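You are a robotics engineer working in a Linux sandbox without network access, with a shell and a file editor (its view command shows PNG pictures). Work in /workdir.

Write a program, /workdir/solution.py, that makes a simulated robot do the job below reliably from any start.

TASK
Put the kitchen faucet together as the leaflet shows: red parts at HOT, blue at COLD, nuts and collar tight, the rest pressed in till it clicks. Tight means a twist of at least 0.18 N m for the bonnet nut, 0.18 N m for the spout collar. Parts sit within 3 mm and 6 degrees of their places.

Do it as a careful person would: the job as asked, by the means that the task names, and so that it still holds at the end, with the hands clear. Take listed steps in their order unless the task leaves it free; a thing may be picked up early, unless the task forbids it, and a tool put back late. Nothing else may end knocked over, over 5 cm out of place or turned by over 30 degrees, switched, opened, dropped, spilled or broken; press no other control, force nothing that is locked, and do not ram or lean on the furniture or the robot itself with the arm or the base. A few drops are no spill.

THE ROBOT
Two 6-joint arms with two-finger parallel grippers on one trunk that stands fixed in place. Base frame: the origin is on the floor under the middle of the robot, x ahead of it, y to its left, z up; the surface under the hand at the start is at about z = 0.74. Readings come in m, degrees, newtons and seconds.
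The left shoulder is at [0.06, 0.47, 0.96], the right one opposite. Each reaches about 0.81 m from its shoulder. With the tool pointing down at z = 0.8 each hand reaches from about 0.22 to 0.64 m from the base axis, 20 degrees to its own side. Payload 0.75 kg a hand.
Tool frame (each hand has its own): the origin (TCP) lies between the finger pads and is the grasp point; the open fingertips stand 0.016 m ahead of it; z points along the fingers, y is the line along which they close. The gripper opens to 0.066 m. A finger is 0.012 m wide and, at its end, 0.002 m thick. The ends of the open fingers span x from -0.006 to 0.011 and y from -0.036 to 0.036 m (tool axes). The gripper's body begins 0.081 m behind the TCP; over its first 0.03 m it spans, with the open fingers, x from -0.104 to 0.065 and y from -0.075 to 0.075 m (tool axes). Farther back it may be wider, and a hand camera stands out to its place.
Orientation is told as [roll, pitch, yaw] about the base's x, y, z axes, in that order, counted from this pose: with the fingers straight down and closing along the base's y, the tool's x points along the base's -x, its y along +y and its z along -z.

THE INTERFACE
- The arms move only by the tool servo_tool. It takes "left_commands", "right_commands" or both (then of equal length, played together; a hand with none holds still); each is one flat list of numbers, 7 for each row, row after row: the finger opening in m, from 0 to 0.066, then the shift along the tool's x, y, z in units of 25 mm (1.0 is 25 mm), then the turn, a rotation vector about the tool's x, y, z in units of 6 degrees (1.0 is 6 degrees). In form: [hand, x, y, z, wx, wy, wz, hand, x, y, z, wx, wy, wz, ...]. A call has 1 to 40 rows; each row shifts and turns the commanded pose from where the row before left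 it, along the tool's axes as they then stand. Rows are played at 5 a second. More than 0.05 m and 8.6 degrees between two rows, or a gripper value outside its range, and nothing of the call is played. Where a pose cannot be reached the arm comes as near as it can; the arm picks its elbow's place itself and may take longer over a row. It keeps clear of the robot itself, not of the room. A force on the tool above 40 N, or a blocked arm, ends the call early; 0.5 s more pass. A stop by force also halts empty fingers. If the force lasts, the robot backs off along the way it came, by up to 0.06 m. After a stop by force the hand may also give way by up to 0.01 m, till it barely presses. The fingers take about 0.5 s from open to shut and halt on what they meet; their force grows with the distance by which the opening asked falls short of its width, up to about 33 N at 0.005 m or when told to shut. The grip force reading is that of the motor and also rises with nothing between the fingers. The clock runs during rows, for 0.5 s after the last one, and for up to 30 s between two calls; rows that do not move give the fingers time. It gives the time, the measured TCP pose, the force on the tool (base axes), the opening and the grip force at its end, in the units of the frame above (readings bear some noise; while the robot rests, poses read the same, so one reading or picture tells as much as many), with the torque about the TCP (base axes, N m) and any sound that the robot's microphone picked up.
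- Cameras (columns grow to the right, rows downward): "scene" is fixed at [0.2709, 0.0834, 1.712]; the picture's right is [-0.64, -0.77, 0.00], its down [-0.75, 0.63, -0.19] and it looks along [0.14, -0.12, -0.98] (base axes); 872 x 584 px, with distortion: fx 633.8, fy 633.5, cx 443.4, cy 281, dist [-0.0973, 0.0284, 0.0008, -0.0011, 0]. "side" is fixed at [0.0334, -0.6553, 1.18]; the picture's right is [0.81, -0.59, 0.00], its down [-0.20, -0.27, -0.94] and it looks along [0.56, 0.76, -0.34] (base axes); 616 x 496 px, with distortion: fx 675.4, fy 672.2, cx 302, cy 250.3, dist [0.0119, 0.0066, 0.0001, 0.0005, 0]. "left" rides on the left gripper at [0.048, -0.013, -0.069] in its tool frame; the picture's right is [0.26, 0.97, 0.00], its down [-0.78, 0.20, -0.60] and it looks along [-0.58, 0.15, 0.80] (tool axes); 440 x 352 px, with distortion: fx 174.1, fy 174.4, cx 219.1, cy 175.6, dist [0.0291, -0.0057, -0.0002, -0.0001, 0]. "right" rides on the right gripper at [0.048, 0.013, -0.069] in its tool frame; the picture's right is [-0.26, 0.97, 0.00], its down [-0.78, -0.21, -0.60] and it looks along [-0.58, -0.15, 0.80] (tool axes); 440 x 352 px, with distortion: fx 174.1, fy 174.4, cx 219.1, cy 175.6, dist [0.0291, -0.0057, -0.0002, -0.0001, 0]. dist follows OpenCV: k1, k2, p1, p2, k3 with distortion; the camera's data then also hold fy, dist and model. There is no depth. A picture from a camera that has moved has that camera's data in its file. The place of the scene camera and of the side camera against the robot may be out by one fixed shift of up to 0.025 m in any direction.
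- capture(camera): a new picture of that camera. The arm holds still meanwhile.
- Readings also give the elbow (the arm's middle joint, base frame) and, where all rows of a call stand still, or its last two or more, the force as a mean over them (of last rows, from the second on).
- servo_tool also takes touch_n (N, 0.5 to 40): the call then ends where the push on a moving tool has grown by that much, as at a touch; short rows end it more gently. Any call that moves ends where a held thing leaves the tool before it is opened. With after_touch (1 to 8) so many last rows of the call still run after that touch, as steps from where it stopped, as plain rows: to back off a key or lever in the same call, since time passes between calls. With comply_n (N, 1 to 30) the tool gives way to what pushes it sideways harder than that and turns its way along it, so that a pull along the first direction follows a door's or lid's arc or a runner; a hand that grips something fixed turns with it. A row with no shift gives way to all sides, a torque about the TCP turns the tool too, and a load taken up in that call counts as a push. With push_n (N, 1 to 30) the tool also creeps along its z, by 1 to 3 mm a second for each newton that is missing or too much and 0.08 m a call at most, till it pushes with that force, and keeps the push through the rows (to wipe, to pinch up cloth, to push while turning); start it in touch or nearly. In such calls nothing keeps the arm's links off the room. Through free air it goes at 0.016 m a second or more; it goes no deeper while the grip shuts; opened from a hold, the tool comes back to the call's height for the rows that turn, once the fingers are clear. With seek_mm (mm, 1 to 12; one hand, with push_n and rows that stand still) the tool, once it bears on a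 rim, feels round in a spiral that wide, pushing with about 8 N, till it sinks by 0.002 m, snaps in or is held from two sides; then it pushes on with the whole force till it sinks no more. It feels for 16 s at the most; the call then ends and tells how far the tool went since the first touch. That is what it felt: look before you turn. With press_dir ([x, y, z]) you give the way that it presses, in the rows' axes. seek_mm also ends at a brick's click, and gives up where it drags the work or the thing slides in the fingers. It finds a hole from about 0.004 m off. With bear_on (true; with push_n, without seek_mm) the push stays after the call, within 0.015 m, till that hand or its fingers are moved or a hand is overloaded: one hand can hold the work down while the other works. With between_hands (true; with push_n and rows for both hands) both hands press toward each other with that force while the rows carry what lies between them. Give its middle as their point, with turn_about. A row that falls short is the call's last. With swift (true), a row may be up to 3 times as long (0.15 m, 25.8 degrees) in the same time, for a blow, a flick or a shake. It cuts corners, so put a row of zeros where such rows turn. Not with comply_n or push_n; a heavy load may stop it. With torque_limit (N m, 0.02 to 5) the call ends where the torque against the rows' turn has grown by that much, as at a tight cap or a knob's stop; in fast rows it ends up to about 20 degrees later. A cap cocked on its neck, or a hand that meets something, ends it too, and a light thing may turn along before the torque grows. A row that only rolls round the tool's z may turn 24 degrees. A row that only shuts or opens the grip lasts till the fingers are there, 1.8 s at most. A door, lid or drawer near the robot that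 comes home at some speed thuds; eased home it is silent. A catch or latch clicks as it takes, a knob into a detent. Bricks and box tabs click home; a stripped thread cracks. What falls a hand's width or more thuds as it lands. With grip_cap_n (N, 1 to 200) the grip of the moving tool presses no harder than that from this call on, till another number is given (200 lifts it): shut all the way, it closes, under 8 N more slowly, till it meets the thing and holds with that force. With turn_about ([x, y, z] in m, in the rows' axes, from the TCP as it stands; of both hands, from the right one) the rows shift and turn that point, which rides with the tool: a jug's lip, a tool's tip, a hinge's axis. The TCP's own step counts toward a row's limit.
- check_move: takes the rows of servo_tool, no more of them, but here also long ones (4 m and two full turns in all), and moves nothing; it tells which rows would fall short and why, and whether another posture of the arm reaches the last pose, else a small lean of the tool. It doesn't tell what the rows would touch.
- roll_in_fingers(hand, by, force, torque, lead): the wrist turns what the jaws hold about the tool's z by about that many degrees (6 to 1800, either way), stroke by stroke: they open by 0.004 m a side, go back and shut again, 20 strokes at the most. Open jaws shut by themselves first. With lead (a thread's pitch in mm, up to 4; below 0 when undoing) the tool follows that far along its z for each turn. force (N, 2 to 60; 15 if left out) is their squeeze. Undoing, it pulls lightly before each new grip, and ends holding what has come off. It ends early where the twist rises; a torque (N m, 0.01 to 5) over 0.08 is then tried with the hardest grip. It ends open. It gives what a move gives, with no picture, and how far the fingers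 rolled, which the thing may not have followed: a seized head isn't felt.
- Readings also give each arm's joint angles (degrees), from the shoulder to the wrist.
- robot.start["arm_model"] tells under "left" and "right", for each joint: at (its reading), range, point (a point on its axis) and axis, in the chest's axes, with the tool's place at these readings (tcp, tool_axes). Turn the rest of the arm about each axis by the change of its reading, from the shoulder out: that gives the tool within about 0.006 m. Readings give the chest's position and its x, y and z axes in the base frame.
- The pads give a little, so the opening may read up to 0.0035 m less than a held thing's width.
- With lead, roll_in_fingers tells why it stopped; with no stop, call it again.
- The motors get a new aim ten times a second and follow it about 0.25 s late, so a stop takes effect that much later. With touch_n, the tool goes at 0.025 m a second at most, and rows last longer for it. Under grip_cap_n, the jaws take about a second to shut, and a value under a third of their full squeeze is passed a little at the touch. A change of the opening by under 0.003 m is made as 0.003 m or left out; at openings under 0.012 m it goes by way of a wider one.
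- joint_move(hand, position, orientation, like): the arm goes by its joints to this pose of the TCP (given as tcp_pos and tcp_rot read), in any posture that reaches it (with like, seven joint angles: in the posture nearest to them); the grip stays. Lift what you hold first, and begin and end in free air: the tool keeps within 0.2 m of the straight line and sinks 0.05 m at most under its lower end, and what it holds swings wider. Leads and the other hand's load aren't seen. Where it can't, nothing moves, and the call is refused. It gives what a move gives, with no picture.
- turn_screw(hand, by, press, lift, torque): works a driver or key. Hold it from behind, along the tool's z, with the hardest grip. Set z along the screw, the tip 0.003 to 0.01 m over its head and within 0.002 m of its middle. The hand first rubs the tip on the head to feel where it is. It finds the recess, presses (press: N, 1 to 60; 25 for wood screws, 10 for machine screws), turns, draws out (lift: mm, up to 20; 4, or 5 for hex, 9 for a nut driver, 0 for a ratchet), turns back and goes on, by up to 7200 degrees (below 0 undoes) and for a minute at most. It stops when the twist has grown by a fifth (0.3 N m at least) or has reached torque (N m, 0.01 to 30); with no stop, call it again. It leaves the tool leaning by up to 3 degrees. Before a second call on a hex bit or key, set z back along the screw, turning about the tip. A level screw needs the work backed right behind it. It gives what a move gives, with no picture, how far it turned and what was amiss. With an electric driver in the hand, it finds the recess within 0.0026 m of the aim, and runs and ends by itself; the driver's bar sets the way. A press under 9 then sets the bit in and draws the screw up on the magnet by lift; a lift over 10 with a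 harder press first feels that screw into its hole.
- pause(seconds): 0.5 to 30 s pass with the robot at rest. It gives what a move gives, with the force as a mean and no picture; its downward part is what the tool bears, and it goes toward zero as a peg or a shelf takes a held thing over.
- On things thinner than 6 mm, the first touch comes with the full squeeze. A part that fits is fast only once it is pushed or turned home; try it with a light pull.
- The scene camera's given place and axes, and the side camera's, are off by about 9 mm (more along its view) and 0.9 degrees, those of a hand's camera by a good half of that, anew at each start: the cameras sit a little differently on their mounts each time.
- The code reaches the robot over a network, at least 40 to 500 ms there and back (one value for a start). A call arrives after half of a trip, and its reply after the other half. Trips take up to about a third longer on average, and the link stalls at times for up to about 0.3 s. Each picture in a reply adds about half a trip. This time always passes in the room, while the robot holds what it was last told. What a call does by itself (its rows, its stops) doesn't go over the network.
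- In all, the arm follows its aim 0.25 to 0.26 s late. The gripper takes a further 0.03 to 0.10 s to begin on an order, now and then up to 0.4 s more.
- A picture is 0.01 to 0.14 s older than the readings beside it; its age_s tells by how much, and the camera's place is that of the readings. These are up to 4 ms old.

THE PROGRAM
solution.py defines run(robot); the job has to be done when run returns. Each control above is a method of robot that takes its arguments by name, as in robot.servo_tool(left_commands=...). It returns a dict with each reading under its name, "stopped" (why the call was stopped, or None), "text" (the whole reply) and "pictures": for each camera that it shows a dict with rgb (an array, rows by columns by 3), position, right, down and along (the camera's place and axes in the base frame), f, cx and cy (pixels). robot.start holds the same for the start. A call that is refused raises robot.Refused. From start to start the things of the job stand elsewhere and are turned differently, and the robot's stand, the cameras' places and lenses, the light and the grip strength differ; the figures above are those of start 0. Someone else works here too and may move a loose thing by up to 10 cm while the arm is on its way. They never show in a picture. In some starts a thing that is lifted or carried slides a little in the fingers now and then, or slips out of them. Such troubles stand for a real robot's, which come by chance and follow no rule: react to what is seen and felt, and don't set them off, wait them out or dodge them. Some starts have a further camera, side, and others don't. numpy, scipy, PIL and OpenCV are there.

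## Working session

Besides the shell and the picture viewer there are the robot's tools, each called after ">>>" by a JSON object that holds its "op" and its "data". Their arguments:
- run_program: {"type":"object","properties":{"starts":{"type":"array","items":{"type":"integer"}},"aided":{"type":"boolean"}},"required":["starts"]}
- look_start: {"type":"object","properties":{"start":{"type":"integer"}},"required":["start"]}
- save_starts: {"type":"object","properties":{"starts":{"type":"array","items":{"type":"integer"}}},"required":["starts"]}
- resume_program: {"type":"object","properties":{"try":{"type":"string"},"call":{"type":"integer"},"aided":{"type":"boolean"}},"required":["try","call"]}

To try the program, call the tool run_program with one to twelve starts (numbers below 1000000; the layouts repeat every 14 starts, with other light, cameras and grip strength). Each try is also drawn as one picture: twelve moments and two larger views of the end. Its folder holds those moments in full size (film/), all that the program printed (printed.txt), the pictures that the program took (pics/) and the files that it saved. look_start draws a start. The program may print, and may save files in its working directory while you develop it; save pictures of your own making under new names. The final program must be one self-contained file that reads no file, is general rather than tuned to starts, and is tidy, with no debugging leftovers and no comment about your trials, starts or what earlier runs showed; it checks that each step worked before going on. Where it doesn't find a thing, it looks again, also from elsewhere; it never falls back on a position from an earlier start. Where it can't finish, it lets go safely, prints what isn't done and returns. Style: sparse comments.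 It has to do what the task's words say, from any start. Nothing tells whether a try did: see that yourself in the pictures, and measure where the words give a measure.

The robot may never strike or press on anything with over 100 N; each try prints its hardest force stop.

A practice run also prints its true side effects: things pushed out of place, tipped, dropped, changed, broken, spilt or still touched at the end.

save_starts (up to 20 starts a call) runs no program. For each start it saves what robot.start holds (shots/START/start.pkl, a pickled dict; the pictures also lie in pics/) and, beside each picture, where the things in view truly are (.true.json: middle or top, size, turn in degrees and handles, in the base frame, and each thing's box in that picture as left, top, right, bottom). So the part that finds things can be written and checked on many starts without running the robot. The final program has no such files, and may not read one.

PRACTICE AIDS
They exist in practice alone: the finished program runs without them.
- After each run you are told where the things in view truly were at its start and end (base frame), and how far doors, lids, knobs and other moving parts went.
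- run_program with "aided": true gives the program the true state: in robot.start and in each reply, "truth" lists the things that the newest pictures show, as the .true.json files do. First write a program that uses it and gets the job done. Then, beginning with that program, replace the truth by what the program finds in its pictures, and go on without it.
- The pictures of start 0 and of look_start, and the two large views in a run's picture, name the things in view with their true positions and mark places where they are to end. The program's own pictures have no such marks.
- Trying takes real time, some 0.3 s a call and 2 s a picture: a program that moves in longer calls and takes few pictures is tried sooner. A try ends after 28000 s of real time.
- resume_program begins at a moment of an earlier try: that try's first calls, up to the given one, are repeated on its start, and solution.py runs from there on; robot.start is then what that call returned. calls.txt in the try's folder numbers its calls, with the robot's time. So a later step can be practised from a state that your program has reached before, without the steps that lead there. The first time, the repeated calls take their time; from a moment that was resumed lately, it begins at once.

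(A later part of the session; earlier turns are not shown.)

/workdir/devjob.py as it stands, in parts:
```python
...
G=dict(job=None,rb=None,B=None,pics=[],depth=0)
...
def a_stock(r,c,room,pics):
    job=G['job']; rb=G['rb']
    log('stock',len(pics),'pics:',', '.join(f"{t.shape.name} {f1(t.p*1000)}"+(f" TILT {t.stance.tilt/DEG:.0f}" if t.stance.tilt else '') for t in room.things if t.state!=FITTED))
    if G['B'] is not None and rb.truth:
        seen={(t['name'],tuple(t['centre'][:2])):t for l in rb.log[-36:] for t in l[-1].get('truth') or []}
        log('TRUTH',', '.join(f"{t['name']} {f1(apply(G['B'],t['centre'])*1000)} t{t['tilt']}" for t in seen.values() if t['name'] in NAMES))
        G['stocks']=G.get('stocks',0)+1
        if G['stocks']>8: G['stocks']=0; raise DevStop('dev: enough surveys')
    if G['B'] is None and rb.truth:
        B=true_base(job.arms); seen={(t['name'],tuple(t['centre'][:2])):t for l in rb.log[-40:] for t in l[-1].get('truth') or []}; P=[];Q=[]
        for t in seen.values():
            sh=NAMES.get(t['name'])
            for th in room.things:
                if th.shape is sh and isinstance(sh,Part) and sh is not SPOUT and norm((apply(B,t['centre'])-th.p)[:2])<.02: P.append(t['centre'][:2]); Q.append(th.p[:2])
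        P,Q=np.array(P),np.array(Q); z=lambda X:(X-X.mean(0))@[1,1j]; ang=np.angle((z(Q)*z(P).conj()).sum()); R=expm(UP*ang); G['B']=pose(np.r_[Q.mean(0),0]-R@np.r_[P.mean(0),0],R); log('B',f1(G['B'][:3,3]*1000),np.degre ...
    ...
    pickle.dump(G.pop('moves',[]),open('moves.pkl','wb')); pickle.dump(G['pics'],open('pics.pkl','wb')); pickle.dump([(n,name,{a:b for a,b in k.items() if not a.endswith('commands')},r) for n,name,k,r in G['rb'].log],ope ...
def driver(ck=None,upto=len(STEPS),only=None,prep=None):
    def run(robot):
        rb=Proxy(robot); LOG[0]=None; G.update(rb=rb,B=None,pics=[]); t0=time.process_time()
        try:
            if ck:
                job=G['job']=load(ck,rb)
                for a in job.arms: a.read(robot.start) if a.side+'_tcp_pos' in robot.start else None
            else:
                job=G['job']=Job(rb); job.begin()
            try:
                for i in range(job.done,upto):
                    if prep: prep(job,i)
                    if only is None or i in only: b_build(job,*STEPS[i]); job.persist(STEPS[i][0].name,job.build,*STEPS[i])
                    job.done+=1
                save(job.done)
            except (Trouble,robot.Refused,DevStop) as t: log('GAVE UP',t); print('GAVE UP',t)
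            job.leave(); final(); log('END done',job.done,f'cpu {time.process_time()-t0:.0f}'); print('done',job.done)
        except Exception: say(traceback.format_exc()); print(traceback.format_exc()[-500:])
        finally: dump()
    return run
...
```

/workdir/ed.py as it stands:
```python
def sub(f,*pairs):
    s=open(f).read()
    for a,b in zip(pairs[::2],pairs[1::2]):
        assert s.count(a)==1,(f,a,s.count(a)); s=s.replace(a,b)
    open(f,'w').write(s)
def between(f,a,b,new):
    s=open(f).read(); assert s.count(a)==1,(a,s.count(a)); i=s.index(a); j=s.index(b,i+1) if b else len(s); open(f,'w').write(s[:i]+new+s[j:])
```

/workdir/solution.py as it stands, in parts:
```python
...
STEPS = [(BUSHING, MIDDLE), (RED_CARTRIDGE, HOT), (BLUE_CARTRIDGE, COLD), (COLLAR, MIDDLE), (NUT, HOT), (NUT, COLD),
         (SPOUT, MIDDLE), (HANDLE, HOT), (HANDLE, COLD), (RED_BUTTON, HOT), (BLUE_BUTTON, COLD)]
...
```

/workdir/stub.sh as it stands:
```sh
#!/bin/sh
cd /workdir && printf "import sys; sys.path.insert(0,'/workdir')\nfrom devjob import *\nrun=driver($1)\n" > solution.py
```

>>> {"op": "run_program", "data": {"starts": [200,201,202,203,204,205,206,207,208,209,210,211]}}

```text
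start 200: the program ran to its end; ended at 1926 s after 998 calls; force stops 1, the hardest at 40 N; side effects: none; picture: runs/045_start200/film.png
truly, at the start (base frame, m): red valve cartridge middle [0.427, 0.263, 0.772], turned -92.0 degrees; blue valve cartridge middle [0.482, 0.261, 0.772], turned -92.0 degrees; spout bushing middle [0.4, -0.285, 0.778], turned -77.0 degrees; bonnet nut middle [0.355, 0.243, 0.749], turned -87.0 degrees; bonnet nut middle [0.275, 0.027, 0.749], turned -88.0 degrees; cross handle middle [0.384, -0.053, 0.756], turned -113.0 degrees; cross handle middle [0.319, -0.234, 0.756], turned -56.0 degrees; red index button middle [0.531, 0.259, 0.76], turned -92.0 degrees; blue index button middle [0.576, 0.257, 0.76], turned -92.0 degrees; spout collar middle [0.421, 0.155, 0.752], turned -89.0 degrees; gooseneck spout middle [0.485, -0.231, 0.852], turned -77.0 degrees; spout board middle [0.471, -0.253, 0.762], turned -77.0 degrees; cartridge board middle [0.499, 0.26, 0.749], turned -92.0 degrees
truly, at the end (base frame, m): red valve cartridge middle [0.51, 0.102, 0.838], turned -105.0 degrees; blue valve cartridge middle [0.51, -0.102, 0.838], turned -167.0 degrees; spout bushing middle [0.51, 0.0, 0.829], turned -119.0 degrees; bonnet nut middle [0.51, 0.102, 0.834], turned -105.0 degrees; bonnet nut middle [0.51, -0.102, 0.834], turned -110.0 degrees; cross handle middle [0.51, 0.102, 0.866], turned 179.0 degrees; cross handle middle [0.51, -0.102, 0.866], turned -90.0 degrees; red index button middle [0.51, 0.102, 0.885], turned -120.0 degrees; blue index button middle [0.51, -0.102, 0.885], turned -149.0 degrees; spout collar middle [0.51, 0.0, 0.837], turned -149.0 degrees; gooseneck spout middle [0.455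, 0.0, 0.918], turned -90.0 degrees; spout board middle [0.469, -0.255, 0.762], turned -77.0 degrees; cartridge board middle [0.497, 0.26, 0.749], turned -92.0 degrees
red cartridge: the red cartridge isn't in its place
blue cartridge: the blue cartridge isn't in its place
spout collar: stopped in row 2 (left hand): the force on the tool passed its limit at 40 N (the readings are from after the stop); the commanded pose is now the measured one
The faucet is together.

start 201: the program ran to its end; ended at 1643 s after 559 calls; force stops 0; side effects: none; picture: runs/045_start201/film.png
truly, at the start (base frame, m): red valve cartridge middle [0.399, 0.23, 0.772], turned -84.0 degrees; blue valve cartridge middle [0.453, 0.236, 0.772], turned -84.0 degrees; spout bushing middle [0.397, -0.251, 0.778], turned -88.0 degrees; bonnet nut middle [0.309, 0.246, 0.749], turned -77.0 degrees; bonnet nut middle [0.314, 0.146, 0.749], turned -72.0 degrees; cross handle middle [0.413, 0.045, 0.756], turned -101.0 degrees; cross handle middle [0.358, -0.063, 0.756], turned -107.0 degrees; red index button middle [0.503, 0.241, 0.76], turned -84.0 degrees; blue index button middle [0.548, 0.246, 0.76], turned -84.0 degrees; spout collar middle [0.331, 0.059, 0.752], turned -89.0 degrees; gooseneck spout middle [0.49, -0.213, 0.852], turned -88.0 degrees; spout board middle [0.473, -0.231, 0.762], turned -88.0 degrees; cartridge board middle [0.471, 0.238, 0.749], turned -84.0 degrees
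truly, at the end (base frame, m): red valve cartridge middle [0.42, 0.207, 0.786], turned -85.0 degrees; blue valve cartridge middle [0.452, 0.236, 0.772], turned -84.0 degrees; spout bushing middle [0.509, -0.001, 0.829], turned -28.0 degrees; bonnet nut middle [0.309, 0.246, 0.749], turned -77.0 degrees; bonnet nut middle [0.314, 0.146, 0.749], turned -72.0 degrees; cross handle middle [0.413, 0.045, 0.756], turned -101.0 degrees; cross handle middle [0.358, -0.063, 0.756], turned -107.0 degrees; red index button middle [0.502, 0.241, 0.76], turned -84.0 degrees; blue index button middle [0.547, 0.246, 0.76], turned -84.0 degrees; spout collar middle [0.331, 0.059, 0.752], turned -89.0 degrees; gooseneck spout middle [0.49, -0.212, 0.852], turned -88.0 degrees; spout board middle [0.472, -0.231, 0.762], turned -88.0 degrees; cartridge board middle [0.47, 0.238, 0.749], turned -84.0 degrees
red cartridge: stopped in row 5 (left hand): the held thing left the tool; the commanded pose is now the measured one
red cartridge: no red cartridge in sight
red cartridge: no red cartridge in sight
red cartridge: no red cartridge in sight
red cartridge: no red cartridge in sight
red cartridge: no red cartridge in sight
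red cartridge: no red cartridge in sight
red cartridge: no red cartridge in sight
red cartridge: given up
Not fitted: red cartridge, blue cartridge, spout collar, bonnet nut, bonnet nut, spout, cross handle, cross handle, red button, blue button

start 202: the program ran to its end; ended at 1387 s after 841 calls; force stops 0; side effects: none; picture: runs/045_start202/film.png
truly, at the start (base frame, m): red valve cartridge middle [0.424, 0.249, 0.772], turned -96.0 degrees; blue valve cartridge middle [0.479, 0.244, 0.772], turned -96.0 degrees; spout bushing middle [0.451, -0.301, 0.778], turned -69.0 degrees; bonnet nut middle [0.431, 0.135, 0.749], turned -101.0 degrees; bonnet nut middle [0.29, 0.086, 0.749], turned -59.0 degrees; cross handle middle [0.371, -0.064, 0.756], turned -94.0 degrees; cross handle middle [0.338, -0.18, 0.756], turned -34.0 degrees; red index button middle [0.529, 0.238, 0.76], turned -96.0 degrees; blue index button middle [0.574, 0.234, 0.76], turned -96.0 degrees; spout collar middle [0.41, 0.062, 0.752], turned -65.0 degrees; gooseneck spout middle [0.527, -0.236, 0.852], turned -69.0 degrees; cartridge board middle [0.496, 0.242, 0.749], turned -96.0 degrees; spout board middle [0.516, -0.259, 0.762], turned -69.0 degrees
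truly, at the end (base frame, m): red valve cartridge middle [0.51, 0.101, 0.838], turned -104.0 degrees; blue valve cartridge middle [0.51, -0.102, 0.838], turned -150.0 degrees; spout bushing middle [0.51, 0.0, 0.829], turned -121.0 degrees; bonnet nut middle [0.51, 0.101, 0.834], turned -151.0 degrees; bonnet nut middle [0.51, -0.102, 0.834], turned -108.0 degrees; cross handle middle [0.51, 0.102, 0.866], turned 2.0 degrees; cross handle middle [0.51, -0.102, 0.866], turned 0.0 degrees; red index button middle [0.51, 0.101, 0.885], turned -120.0 degrees; blue index button middle [0.51, -0.102, 0.885], turned -150.0 degrees; spout collar middle [0.51, 0.0, 0.837], turned -62.0 degrees; gooseneck spout middle [0.455, 0.0, 0.918], turned -90.0 degrees; cartridge board middle [0.496, 0.242, 0.749], turned -96.0 degrees; spout board middle [0.516, -0.263, 0.762], turned -70.0 degrees
The faucet is together.

start 203: the program ran to its end; ended at 1800 s after 972 calls; force stops 0; side effects: none; picture: runs/045_start203/film.png
truly, at the start (base frame, m): red valve cartridge middle [0.416, 0.275, 0.772], turned -102.0 degrees; blue valve cartridge middle [0.47, 0.264, 0.772], turned -102.0 degrees; spout bushing middle [0.399, -0.24, 0.778], turned -97.0 degrees; bonnet nut middle [0.396, 0.153, 0.749], turned -125.0 degrees; bonnet nut middle [0.39, 0.073, 0.749], turned -67.0 degrees; cross handle middle [0.378, -0.045, 0.756], turned -78.0 degrees; cross handle middle [0.307, -0.147, 0.756], turned -65.0 degrees; red index button middle [0.519, 0.254, 0.76], turned -102.0 degrees; blue index button middle [0.563, 0.244, 0.76], turned -102.0 degrees; spout collar middle [0.297, -0.029, 0.752], turned -119.0 degrees; gooseneck spout middle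 [0.497, -0.218, 0.852], turned -97.0 degrees; spout board middle [0.477, -0.234, 0.762], turned -97.0 degrees; cartridge board middle [0.487, 0.26, 0.749], turned -102.0 degrees
truly, at the end (base frame, m): red valve cartridge middle [0.51, 0.102, 0.838], turned -105.0 degrees; blue valve cartridge middle [0.51, -0.102, 0.838], turned -150.0 degrees; spout bushing middle [0.51, 0.0, 0.829], turned -128.0 degrees; bonnet nut middle [0.51, 0.101, 0.834], turned -112.0 degrees; bonnet nut middle [0.51, -0.102, 0.834], turned -128.0 degrees; cross handle middle [0.51, 0.101, 0.866], turned -90.0 degrees; cross handle middle [0.51, -0.102, 0.866], turned -91.0 degrees; red index button middle [0.51, 0.101, 0.885], turned -105.0 degrees; blue index button middle [0.51, -0.102, 0.885], turned -120.0 degrees; spout collar middle [0.51, 0.0, 0.837], turned 81.0 degrees; gooseneck spout middle [0.455, 0.0, 0.918], turned -90.0 degrees; spout board middle [0.474, -0.236, 0.762], turned -98.0 degrees; cartridge board middle [0.487, 0.261, 0.749], turned -102.0 degrees
bonnet nut: the bonnet nut isn't in its place
The faucet is together.

start 204: the program ran to its end; ended at 1899 s after 1078 calls; force stops 0; side effects: none; picture: runs/045_start204/film.png
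truly, at the start (base frame, m): red valve cartridge middle [0.415, 0.28, 0.772], turned -89.0 degrees; blue valve cartridge middle [0.47, 0.281, 0.772], turned -89.0 degrees; spout bushing middle [0.345, -0.274, 0.778], turned -92.0 degrees; bonnet nut middle [0.349, 0.188, 0.749], turned -97.0 degrees; bonnet nut middle [0.29, 0.046, 0.749], turned -72.0 degrees; cross handle middle [0.416, 0.013, 0.756], turned -74.0 degrees; cross handle middle [0.307, -0.061, 0.756], turned -65.0 degrees; red index button middle [0.52, 0.282, 0.76], turned -89.0 degrees; blue index button middle [0.565, 0.283, 0.76], turned -89.0 degrees; spout collar middle [0.396, 0.118, 0.752], turned -66.0 degrees; gooseneck spout middle [0.441, -0.243, 0.852], turned -92.0 degrees; cartridge board middle [0.487, 0.281, 0.749], turned -89.0 degrees; spout board middle [0.422, -0.261, 0.762], turned -92.0 degrees
truly, at the end (base frame, m): red valve cartridge middle [0.51, 0.102, 0.838], turned -90.0 degrees; blue valve cartridge middle [0.51, -0.102, 0.838], turned -120.0 degrees; spout bushing middle [0.51, 0.0, 0.829], turned -107.0 degrees; bonnet nut middle [0.51, 0.101, 0.834], turned -101.0 degrees; bonnet nut middle [0.51, -0.102, 0.834], turned -89.0 degrees; cross handle middle [0.51, 0.101, 0.866], turned 180.0 degrees; cross handle middle [0.51, -0.102, 0.866], turned -48.0 degrees; red index button middle [0.51, 0.101, 0.885], turned -135.0 degrees; blue index button middle [0.51, -0.102, 0.885], turned -120.0 degrees; spout collar middle [0.51, 0.0, 0.837], turned -100.0 degrees; gooseneck spout middle [0.455, -0.001, 0.918], turned -89.0 degrees; spout board middle [0.418, -0.263, 0.762], turned -93.0 degrees; cartridge board middle [0.482, 0.282, 0.749], turned -88.0 degrees
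cross handle: stopped in row 5 (right hand): the held thing left the tool; the commanded pose is now the measured one
The faucet is together.

start 205: the program ran to its end; ended at 1812 s after 663 calls; force stops 0; side effects: none; picture: runs/045_start205/film.png
truly, at the start (base frame, m): red valve cartridge middle [0.416, 0.257, 0.772], turned -92.0 degrees; blue valve cartridge middle [0.471, 0.255, 0.772], turned -92.0 degrees; spout bushing middle [0.4, -0.236, 0.778], turned -85.0 degrees; bonnet nut middle [0.427, 0.128, 0.749], turned -73.0 degrees; bonnet nut middle [0.337, 0.136, 0.749], turned -77.0 degrees; cross handle middle [0.342, -0.071, 0.756], turned -118.0 degrees; cross handle middle [0.3, -0.219, 0.756], turned -69.0 degrees; red index button middle [0.52, 0.252, 0.76], turned -92.0 degrees; blue index button middle [0.565, 0.25, 0.76], turned -92.0 degrees; spout collar middle [0.405, 0.016, 0.752], turned -69.0 degrees; gooseneck spout middle [0.491, -0.194, 0.852], turned -85.0 degrees; spout board middle [0.474, -0.213, 0.762], turned -85.0 degrees; cartridge board middle [0.488, 0.254, 0.749], turned -92.0 degrees; faucet leaflet middle [0.715, 0.016, 0.873], turned -89.0 degrees
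truly, at the end (base frame, m): red valve cartridge middle [0.51, 0.102, 0.838], turned -105.0 degrees; blue valve cartridge middle [0.51, -0.102, 0.838], turned 165.0 degrees; spout bushing middle [0.51, 0.0, 0.829], turned -29.0 degrees; bonnet nut middle [0.427, 0.128, 0.749], turned -73.0 degrees; bonnet nut middle [0.337, 0.136, 0.749], turned -77.0 degrees; cross handle middle [0.342, -0.071, 0.756], turned -118.0 degrees; cross handle middle [0.3, -0.219, 0.756], turned -69.0 degrees; red index button middle [0.52, 0.253, 0.76], turned -93.0 degrees; blue index button middle [0.565, 0.251, 0.76], turned -93.0 degrees; spout collar middle [0.425, -0.027, 0.76], turned 126.0 degrees; gooseneck spout middle [0.491, -0.194, 0.852], turned -85.0 degrees; spout board middle [0.474, -0.213, 0.762], turned -85.0 degrees; cartridge board middle [0.487, 0.255, 0.749], turned -93.0 degrees
spout collar: stopped in row 10 (left hand): the held thing left the tool; the commanded pose is now the measured one
spout collar: no spout collar in sight
spout collar: no spout collar in sight
spout collar: no spout collar in sight
spout collar: no spout collar in sight
spout collar: no spout collar in sight
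spout collar: no spout collar in sight
spout collar: no spout collar in sight
spout collar: given up
Not fitted: spout collar, bonnet nut, bonnet nut, spout, cross handle, cross handle, red button, blue button

start 206: the program ran to its end; ended at 1789 s after 569 calls; force stops 0; side effects: none; picture: runs/045_start206/film.png
truly, at the start (base frame, m): red valve cartridge middle [0.432, 0.237, 0.772], turned -83.0 degrees; blue valve cartridge middle [0.486, 0.244, 0.772], turned -83.0 degrees; spout bushing middle [0.453, -0.255, 0.778], turned -88.0 degrees; bonnet nut middle [0.326, 0.236, 0.749], turned -86.0 degrees; bonnet nut middle [0.32, 0.078, 0.749], turned -104.0 degrees; cross handle middle [0.392, -0.086, 0.756], turned -108.0 degrees; cross handle middle [0.316, -0.23, 0.756], turned -106.0 degrees; red index button middle [0.536, 0.25, 0.76], turned -83.0 degrees; blue index button middle [0.58, 0.256, 0.76], turned -83.0 degrees; spout collar middle [0.418, 0.1, 0.752], turned -91.0 degrees; gooseneck spout middle [0.546, -0.217, 0.852], turned -88.0 degrees; spout board middle [0.529, -0.236, 0.762], turned -88.0 degrees; cartridge board middle [0.503, 0.246, 0.749], turned -83.0 degrees; faucet leaflet middle [0.726, 0.048, 0.873], turned -90.0 degrees
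truly, at the end (base frame, m): red valve cartridge middle [0.42, 0.253, 0.771], turned -136.0 degrees; blue valve cartridge middle [0.484, 0.245, 0.772], turned -83.0 degrees; spout bushing middle [0.51, 0.0, 0.829], turned -29.0 degrees; bonnet nut middle [0.326, 0.236, 0.749], turned -86.0 degrees; bonnet nut middle [0.32, 0.078, 0.749], turned -104.0 degrees; cross handle middle [0.392, -0.086, 0.756], turned -108.0 degrees; cross handle middle [0.316, -0.23, 0.756], turned -106.0 degrees; red index button middle [0.534, 0.251, 0.76], turned -83.0 degrees; blue index button middle [0.579, 0.256, 0.76], turned -83.0 degrees; spout collar middle [0.418, 0.1, 0.752], turned -91.0 degrees; gooseneck spout middle [0.547, -0.217, 0.852], turned -88.0 degrees; cartridge board middle [0.502, 0.247, 0.749], turned -83.0 degrees; spout board middle [0.529, -0.235, 0.762], turned -88.0 degrees
red cartridge: stopped in row 4 (left hand): the held thing left the tool; the commanded pose is now the measured one
red cartridge: no red cartridge in sight
red cartridge: no red cartridge in sight
red cartridge: no red cartridge in sight
red cartridge: no red cartridge in sight
red cartridge: no red cartridge in sight
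red cartridge: no red cartridge in sight
red cartridge: no red cartridge in sight
red cartridge: given up
Not fitted: red cartridge, blue cartridge, spout collar, bonnet nut, bonnet nut, spout, cross handle, cross handle, red button, blue button

start 207: the program ran to its end; ended at 1490 s after 913 calls; force stops 0; side effects: none; picture: runs/045_start207/film.png
truly, at the start (base frame, m): red valve cartridge middle [0.4, 0.24, 0.772], turned -93.0 degrees; blue valve cartridge middle [0.455, 0.238, 0.772], turned -93.0 degrees; spout bushing middle [0.353, -0.278, 0.778], turned -88.0 degrees; bonnet nut middle [0.414, 0.085, 0.749], turned -97.0 degrees; bonnet nut middle [0.307, 0.006, 0.749], turned -70.0 degrees; cross handle middle [0.407, -0.078, 0.756], turned -75.0 degrees; cross handle middle [0.316, -0.15, 0.756], turned -89.0 degrees; red index button middle [0.505, 0.235, 0.76], turned -93.0 degrees; blue index button middle [0.55, 0.233, 0.76], turned -93.0 degrees; spout collar middle [0.41, 0.02, 0.752], turned -56.0 degrees; gooseneck spout middle [0.446, -0.241, 0.852], turned -88.0 degrees; cartridge board middle [0.473, 0.237, 0.749], turned -93.0 degrees; spout board middle [0.428, -0.259, 0.762], turned -88.0 degrees; faucet leaflet middle [0.719, 0.031, 0.873], turned -94.0 degrees
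truly, at the end (base frame, m): red valve cartridge middle [0.51, 0.102, 0.838], turned -105.0 degrees; blue valve cartridge middle [0.51, -0.102, 0.838], turned -136.0 degrees; spout bushing middle [0.51, -0.001, 0.829], turned -154.0 degrees; bonnet nut middle [0.51, 0.101, 0.834], turned -159.0 degrees; bonnet nut middle [0.51, -0.102, 0.834], turned -88.0 degrees; cross handle middle [0.51, 0.101, 0.866], turned 90.0 degrees; cross handle middle [0.51, -0.102, 0.866], turned -91.0 degrees; red index button middle [0.51, 0.101, 0.885], turned -120.0 degrees; blue index button middle [0.51, -0.102, 0.885], turned -151.0 degrees; spout collar middle [0.51, 0.0, 0.837], turned -72.0 degrees; gooseneck spout middle [0.455, 0.0, 0.918], turned -90.0 degrees; spout board middle [0.428, -0.26, 0.762], turned -89.0 degrees; cartridge board middle [0.473, 0.236, 0.749], turned -92.0 degrees
The faucet is together.

start 208: the program ran to its end; ended at 1644 s after 969 calls; force stops 0; side effects: none; picture: runs/045_start208/film.png
truly, at the start (base frame, m): red valve cartridge middle [0.406, 0.237, 0.772], turned -94.0 degrees; blue valve cartridge middle [0.461, 0.233, 0.772], turned -94.0 degrees; spout bushing middle [0.438, -0.242, 0.778], turned -85.0 degrees; bonnet nut middle [0.408, 0.13, 0.749], turned -92.0 degrees; bonnet nut middle [0.308, 0.009, 0.749], turned -58.0 degrees; cross handle middle [0.332, -0.084, 0.756], turned -102.0 degrees; cross handle middle [0.358, -0.189, 0.756], turned -73.0 degrees; red index button middle [0.511, 0.23, 0.76], turned -94.0 degrees; blue index button middle [0.556, 0.226, 0.76], turned -94.0 degrees; spout collar middle [0.409, -0.024, 0.752], turned -101.0 degrees; gooseneck spout middle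 [0.529, -0.2, 0.852], turned -85.0 degrees; cartridge board middle [0.478, 0.232, 0.749], turned -94.0 degrees; spout board middle [0.512, -0.219, 0.762], turned -85.0 degrees; faucet leaflet middle [0.727, 0.092, 0.873], turned -85.0 degrees
truly, at the end (base frame, m): red valve cartridge middle [0.51, 0.101, 0.838], turned -101.0 degrees; blue valve cartridge middle [0.51, -0.101, 0.838], turned 180.0 degrees; spout bushing middle [0.51, 0.0, 0.829], turned -120.0 degrees; bonnet nut middle [0.51, 0.102, 0.834], turned -135.0 degrees; bonnet nut middle [0.51, -0.102, 0.834], turned -113.0 degrees; cross handle middle [0.51, 0.102, 0.866], turned -88.0 degrees; cross handle middle [0.51, -0.102, 0.866], turned -89.0 degrees; red index button middle [0.51, 0.102, 0.885], turned -105.0 degrees; blue index button middle [0.51, -0.102, 0.885], turned -120.0 degrees; spout collar middle [0.51, 0.0, 0.837], turned -117.0 degrees; gooseneck spout middle [0.455, 0.0, 0.918], turned -90.0 degrees; cartridge board middle [0.477, 0.231, 0.749], turned -94.0 degrees; spout board middle [0.509, -0.224, 0.762], turned -84.0 degrees
The faucet is together.

start 209: the program ran to its end; ended at 1908 s after 957 calls; force stops 0; side effects: none; picture: runs/045_start209/film.png
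truly, at the start (base frame, m): red valve cartridge middle [0.351, 0.281, 0.772], turned -91.0 degrees; blue valve cartridge middle [0.406, 0.28, 0.772], turned -91.0 degrees; spout bushing middle [0.453, -0.275, 0.778], turned -79.0 degrees; bonnet nut middle [0.394, 0.17, 0.749], turned -111.0 degrees; bonnet nut middle [0.417, 0.021, 0.749], turned -85.0 degrees; cross handle middle [0.396, -0.088, 0.756], turned -85.0 degrees; cross handle middle [0.371, -0.169, 0.756], turned -102.0 degrees; red index button middle [0.456, 0.279, 0.76], turned -91.0 degrees; blue index button middle [0.501, 0.278, 0.76], turned -91.0 degrees; spout collar middle [0.332, 0.036, 0.752], turned -81.0 degrees; gooseneck spout middle [0.54, -0.224, 0.852], turned -79.0 degrees; spout board middle [0.525, -0.246, 0.762], turned -79.0 degrees; cartridge board middle [0.424, 0.28, 0.749], turned -91.0 degrees
truly, at the end (base frame, m): red valve cartridge middle [0.51, 0.101, 0.838], turned -106.0 degrees; blue valve cartridge middle [0.51, -0.102, 0.838], turned -135.0 degrees; spout bushing middle [0.51, 0.0, 0.829], turned -28.0 degrees; bonnet nut middle [0.51, 0.101, 0.834], turned -115.0 degrees; bonnet nut middle [0.51, -0.102, 0.834], turned -59.0 degrees; cross handle middle [0.51, 0.101, 0.866], turned -89.0 degrees; cross handle middle [0.51, -0.102, 0.866], turned -91.0 degrees; red index button middle [0.51, 0.101, 0.885], turned -105.0 degrees; blue index button middle [0.51, -0.102, 0.885], turned -164.0 degrees; spout collar middle [0.51, 0.0, 0.837], turned -113.0 degrees; gooseneck spout middle [0.455, 0.0, 0.918], turned -90.0 degrees; cartridge board middle [0.421, 0.279, 0.749], turned -91.0 degrees; spout board middle [0.515, -0.247, 0.762], turned -81.0 degrees
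spout: the spout isn't in its place
spout: the cross handle isn't in its place
The faucet is together.

start 210: the program ran to its end; ended at 1765 s after 1001 calls; force stops 0; side effects: none; picture: runs/045_start210/film.png
truly, at the start (base frame, m): red valve cartridge middle [0.429, 0.197, 0.772], turned -62.0 degrees; blue valve cartridge middle [0.478, 0.223, 0.772], turned -62.0 degrees; spout bushing middle [0.423, -0.247, 0.778], turned -91.0 degrees; bonnet nut middle [0.29, 0.197, 0.749], turned -89.0 degrees; bonnet nut middle [0.347, 0.052, 0.749], turned -88.0 degrees; cross handle middle [0.415, 0.003, 0.756], turned -98.0 degrees; cross handle middle [0.362, -0.123, 0.756], turned -56.0 degrees; red index button middle [0.522, 0.247, 0.76], turned -62.0 degrees; blue index button middle [0.562, 0.268, 0.76], turned -62.0 degrees; spout collar middle [0.289, -0.029, 0.752], turned -75.0 degrees; gooseneck spout middle [0.518, -0.215, 0.852], turned -91.0 degrees; cartridge board middle [0.493, 0.232, 0.749], turned -62.0 degrees; spout board middle [0.499, -0.232, 0.762], turned -91.0 degrees
truly, at the end (base frame, m): red valve cartridge middle [0.51, 0.102, 0.838], turned -77.0 degrees; blue valve cartridge middle [0.51, -0.102, 0.838], turned -134.0 degrees; spout bushing middle [0.51, 0.0, 0.829], turned -123.0 degrees; bonnet nut middle [0.51, 0.102, 0.834], turned -90.0 degrees; bonnet nut middle [0.51, -0.102, 0.834], turned -161.0 degrees; cross handle middle [0.51, 0.102, 0.866], turned -178.0 degrees; cross handle middle [0.51, -0.102, 0.866], turned -90.0 degrees; red index button middle [0.51, 0.102, 0.885], turned -90.0 degrees; blue index button middle [0.51, -0.102, 0.885], turned -149.0 degrees; spout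 collar middle [0.51, 0.0, 0.837], turned -27.0 degrees; gooseneck spout middle [0.455, 0.001, 0.918], turned -91.0 degrees; spout board middle [0.495, -0.234, 0.762], turned -91.0 degrees; cartridge board middle [0.49, 0.232, 0.749], turned -62.0 degrees
cross handle: the cross handle isn't in its place
The faucet is together.

start 211: the program ran to its end; ended at 1452 s after 830 calls; force stops 0; side effects: none; picture: runs/045_start211/film.png
truly, at the start (base frame, m): red valve cartridge middle [0.406, 0.26, 0.772], turned -98.0 degrees; blue valve cartridge middle [0.46, 0.252, 0.772], turned -98.0 degrees; spout bushing middle [0.406, -0.261, 0.778], turned -86.0 degrees; bonnet nut middle [0.423, 0.142, 0.749], turned -104.0 degrees; bonnet nut middle [0.35, 0.131, 0.749], turned -80.0 degrees; cross handle middle [0.34, -0.067, 0.756], turned -70.0 degrees; cross handle middle [0.332, -0.157, 0.756], turned -89.0 degrees; red index button middle [0.51, 0.245, 0.76], turned -98.0 degrees; blue index button middle [0.554, 0.239, 0.76], turned -98.0 degrees; spout collar middle [0.331, 0.022, 0.752], turned -85.0 degrees; gooseneck spout middle [0.498, -0.221, 0.852], turned -86.0 degrees; cartridge board middle [0.477, 0.25, 0.749], turned -98.0 degrees; spout board middle [0.48, -0.24, 0.762], turned -86.0 degrees
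truly, at the end (base frame, m): red valve cartridge middle [0.51, 0.101, 0.838], turned -105.0 degrees; blue valve cartridge middle [0.51, -0.102, 0.838], turned 180.0 degrees; spout bushing middle [0.51, 0.0, 0.829], turned -121.0 degrees; bonnet nut middle [0.51, 0.101, 0.834], turned -151.0 degrees; bonnet nut middle [0.51, -0.102, 0.834], turned -130.0 degrees; cross handle middle [0.51, 0.101, 0.866], turned -92.0 degrees; cross handle middle [0.51, -0.102, 0.866], turned -91.0 degrees; red index button middle [0.51, 0.101, 0.885], turned -119.0 degrees; blue index button middle [0.51, -0.102, 0.885], turned -120.0 degrees; spout collar middle [0.51, 0.0, 0.837], turned -133.0 degrees; gooseneck spout middle [0.455, 0.0, 0.918], turned -90.0 degrees; spout board middle [0.478, -0.241, 0.762], turned -86.0 degrees; cartridge board middle [0.476, 0.25, 0.749], turned -98.0 degrees
The faucet is together.
```

View /workdir/runs/045_start201/film.png

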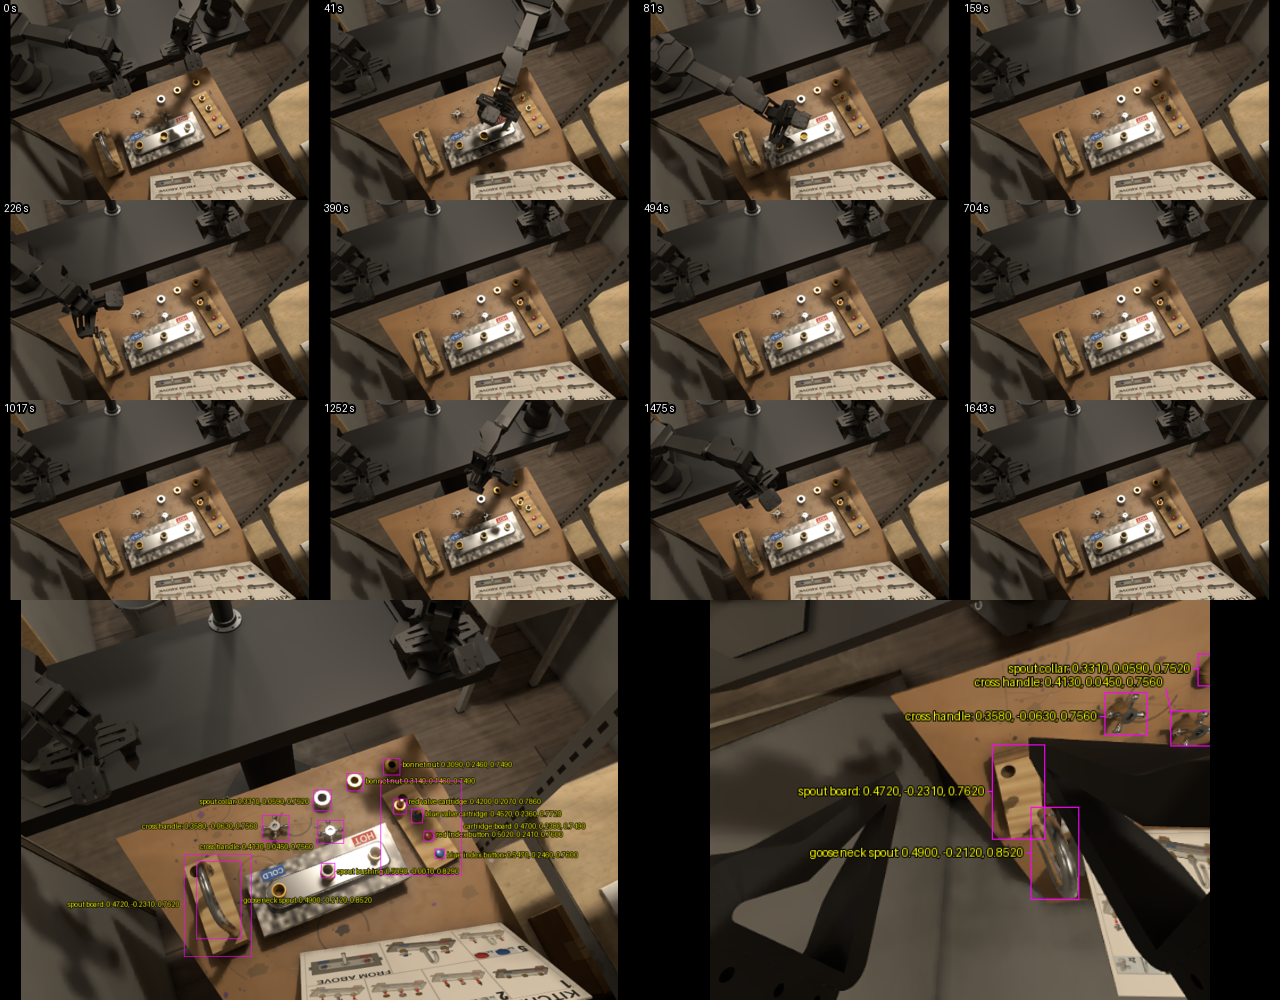

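```bash
cd /workdir; ls runs/045_start201 runs/045_start201/film; ls runs/045_start201/pics | wc -l; grep -n "left the tool" runs/045_start20[1456]/calls.txt | cut -c1-300; head -5 runs/045_start201/calls.txt | cut -c1-300
```

```text
runs/045_start201:
calls.txt
film
film.png
pics
printed.txt
solution.py

runs/045_start201/film:
00_0s.png
01_41s.png
02_81s.png
03_159s.png
04_226s.png
05_390s.png
06_494s.png
07_704s.png
08_1017s.png
09_1252s.png
10_1475s.png
11_1643s.png
514
1 1.5 s joint_move
2 2.8 s joint_move
3 4.4 s joint_move
4 5.7 s joint_move
5 8.6 s servo_tool
```

```bash
cd /workdir && cat > /tmp/m.py <<'EOF'
import cv2,numpy as np
ims=[cv2.imread(f'/workdir/runs/045_start{s}/film.png')[600:,20:620] for s in (204,205,206)]
cv2.imwrite('/workdir/v/a.png',np.hstack([cv2.resize(i[100:380,140:500],None,fx=1.7,fy=1.7,interpolation=cv2.INTER_CUBIC) for i in ims]))
EOF
python /tmp/m.py; grep -h "left the tool" runs/0[34]*/out.txt | cut -c1-160 | head -40; grep -l "left the tool" runs/0[34]*/out.txt | wc -l; ls -d runs/0[34]* | wc -l
```

```text
126 t239    STOP stopped in row 3 (left hand): the held thing left the tool; the commanded pose is now the measured one 
127 t240 TROUBLE blue cartridge: stopped in row 3 (left hand): the held thing left the tool; the commanded pose is now the measured one
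842 t1380    STOP stopped in row 5 (right hand): the held thing left the tool; the commanded pose is now the measured one 
843 t1381 TROUBLE cross handle: stopped in row 5 (right hand): the held thing left the tool; the commanded pose is now the measured one
854 t1480    STOP stopped in row 5 (right hand): the held thing left the tool; the commanded pose is now the measured one 
855 t1481 TROUBLE cross handle: stopped in row 5 (right hand): the held thing left the tool; the commanded pose is now the measured one
111 t228    STOP stopped in row 3 (left hand): the held thing left the tool; the commanded pose is now the measured one 
112 t229 TROUBLE red cartridge: stopped in row 3 (left hand): the held thing left the tool; the commanded pose is now the measured one
788 t1372    STOP stopped in row 3 (right hand): the held thing left the tool; the commanded pose is now the measured one snap
474 t871    STOP stopped in row 5 (right hand): the held thing left the tool; the commanded pose is now the measured one 
475 t872 TROUBLE bonnet nut: stopped in row 5 (right hand): the held thing left the tool; the commanded pose is now the measured one
704 t1221    STOP stopped in row 5 (left hand): the held thing left the tool; the commanded pose is now the measured one 
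705 t1222 TROUBLE spout: stopped in row 5 (left hand): the held thing left the tool; the commanded pose is now the measured one
701 t1218    STOP stopped in row 5 (left hand): the held thing left the tool; the commanded pose is now the measured one 
702 t1219 TROUBLE spout: stopped in row 5 (left hand): the held thing left the tool; the commanded pose is now the measured one
886 t1478    STOP stopped in row 6 (right hand): the held thing left the tool; the commanded pose is now the measured one 
887 t1479 TROUBLE cross handle: stopped in row 6 (right hand): the held thing left the tool; the commanded pose is now the measured one
200 t464    STOP stopped in row 10 (right hand): the held thing left the tool; the commanded pose is now the measured one 
201 t465 TROUBLE blue cartridge: stopped in row 10 (right hand): the held thing left the tool; the commanded pose is now the measured one
470 t826    STOP stopped in row 5 (right hand): the held thing left the tool; the commanded pose is now the measured one 
471 t827 TROUBLE bonnet nut: stopped in row 5 (right hand): the held thing left the tool; the commanded pose is now the measured one
9
82
```

View /workdir/v/a.png

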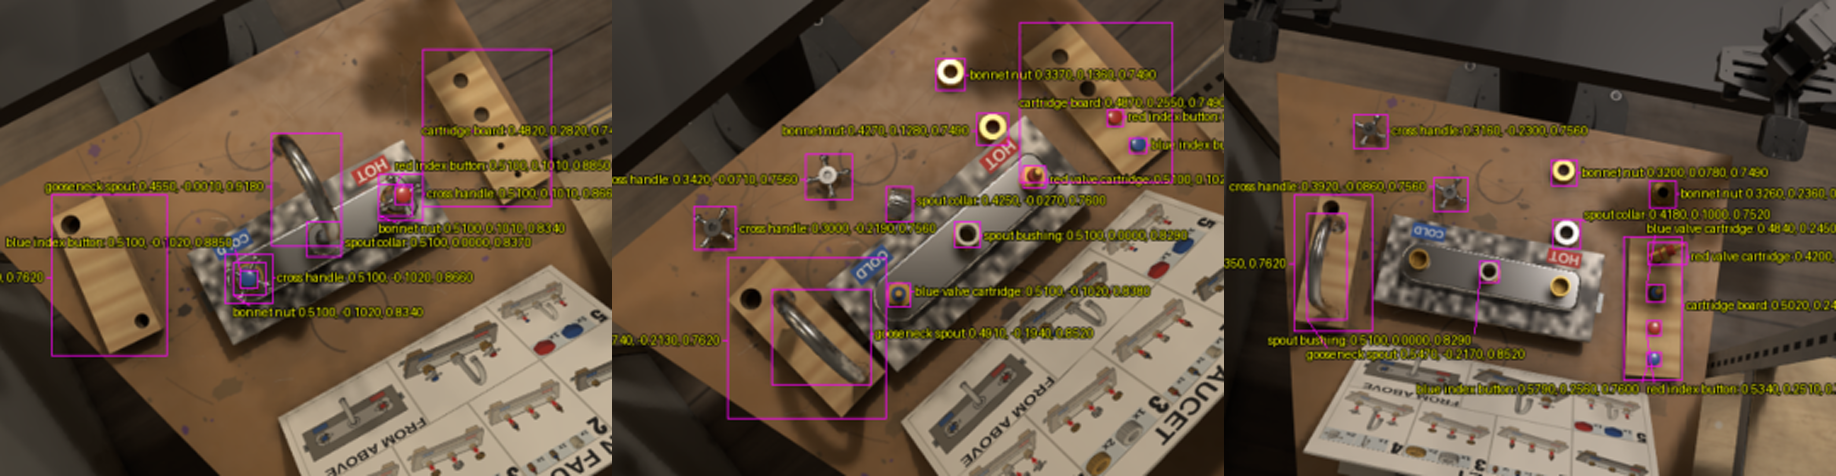

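```bash
cd /workdir
cp solution.py old/solution_045.py
python - <<'EOF'
from ed import *
sub('/workdir/devjob.py',"if G['stocks']>8:","if G['stocks']>G.get('most',8):","def driver(ck=None,upto=len(STEPS),only=None,prep=None):\n","def driver(ck=None,upto=len(STEPS),only=None,prep=None,most=8):\n    G['most']=most\n")
EOF
./stub.sh most=2; cat solution.py; cat o.sh t42.py
```

```text
import sys; sys.path.insert(0,'/workdir')
from devjob import *
run=driver(most=2)
d=$(ls -d runs/* | tail -1); [ -n "$2" ] && d=runs/$2; echo $d; sed 's/  */ /g; s/\[ /[/g; s/ \]/]/g' $d/out.txt | tail -n +${1:-1} | cut -c1-${W:-260}
from devjob import *
run=sys.argv[1]; ns=[int(x) for x in sys.argv[2].split(',')]; s=float(sys.argv[3]) if len(sys.argv)>3 else 2
crop=eval(sys.argv[4]) if len(sys.argv)>4 else None
D=pictures(run); ims=[]
for d in D:
    if d['n'] in ns:
        p=picture(run,d); L=[(inv(p.T)@T,SHAPES[k],(0,255,0)) for k,T in d['L']]
        im=overlay(p,L,int(s),crop=crop); cv2.putText(im,f"{d['n']} {d['tag']}",(5,15),0,.5,(0,255,255),1); ims.append(im)
mont(ims,cols=int(sys.argv[5]) if len(sys.argv)>5 else 2)
```

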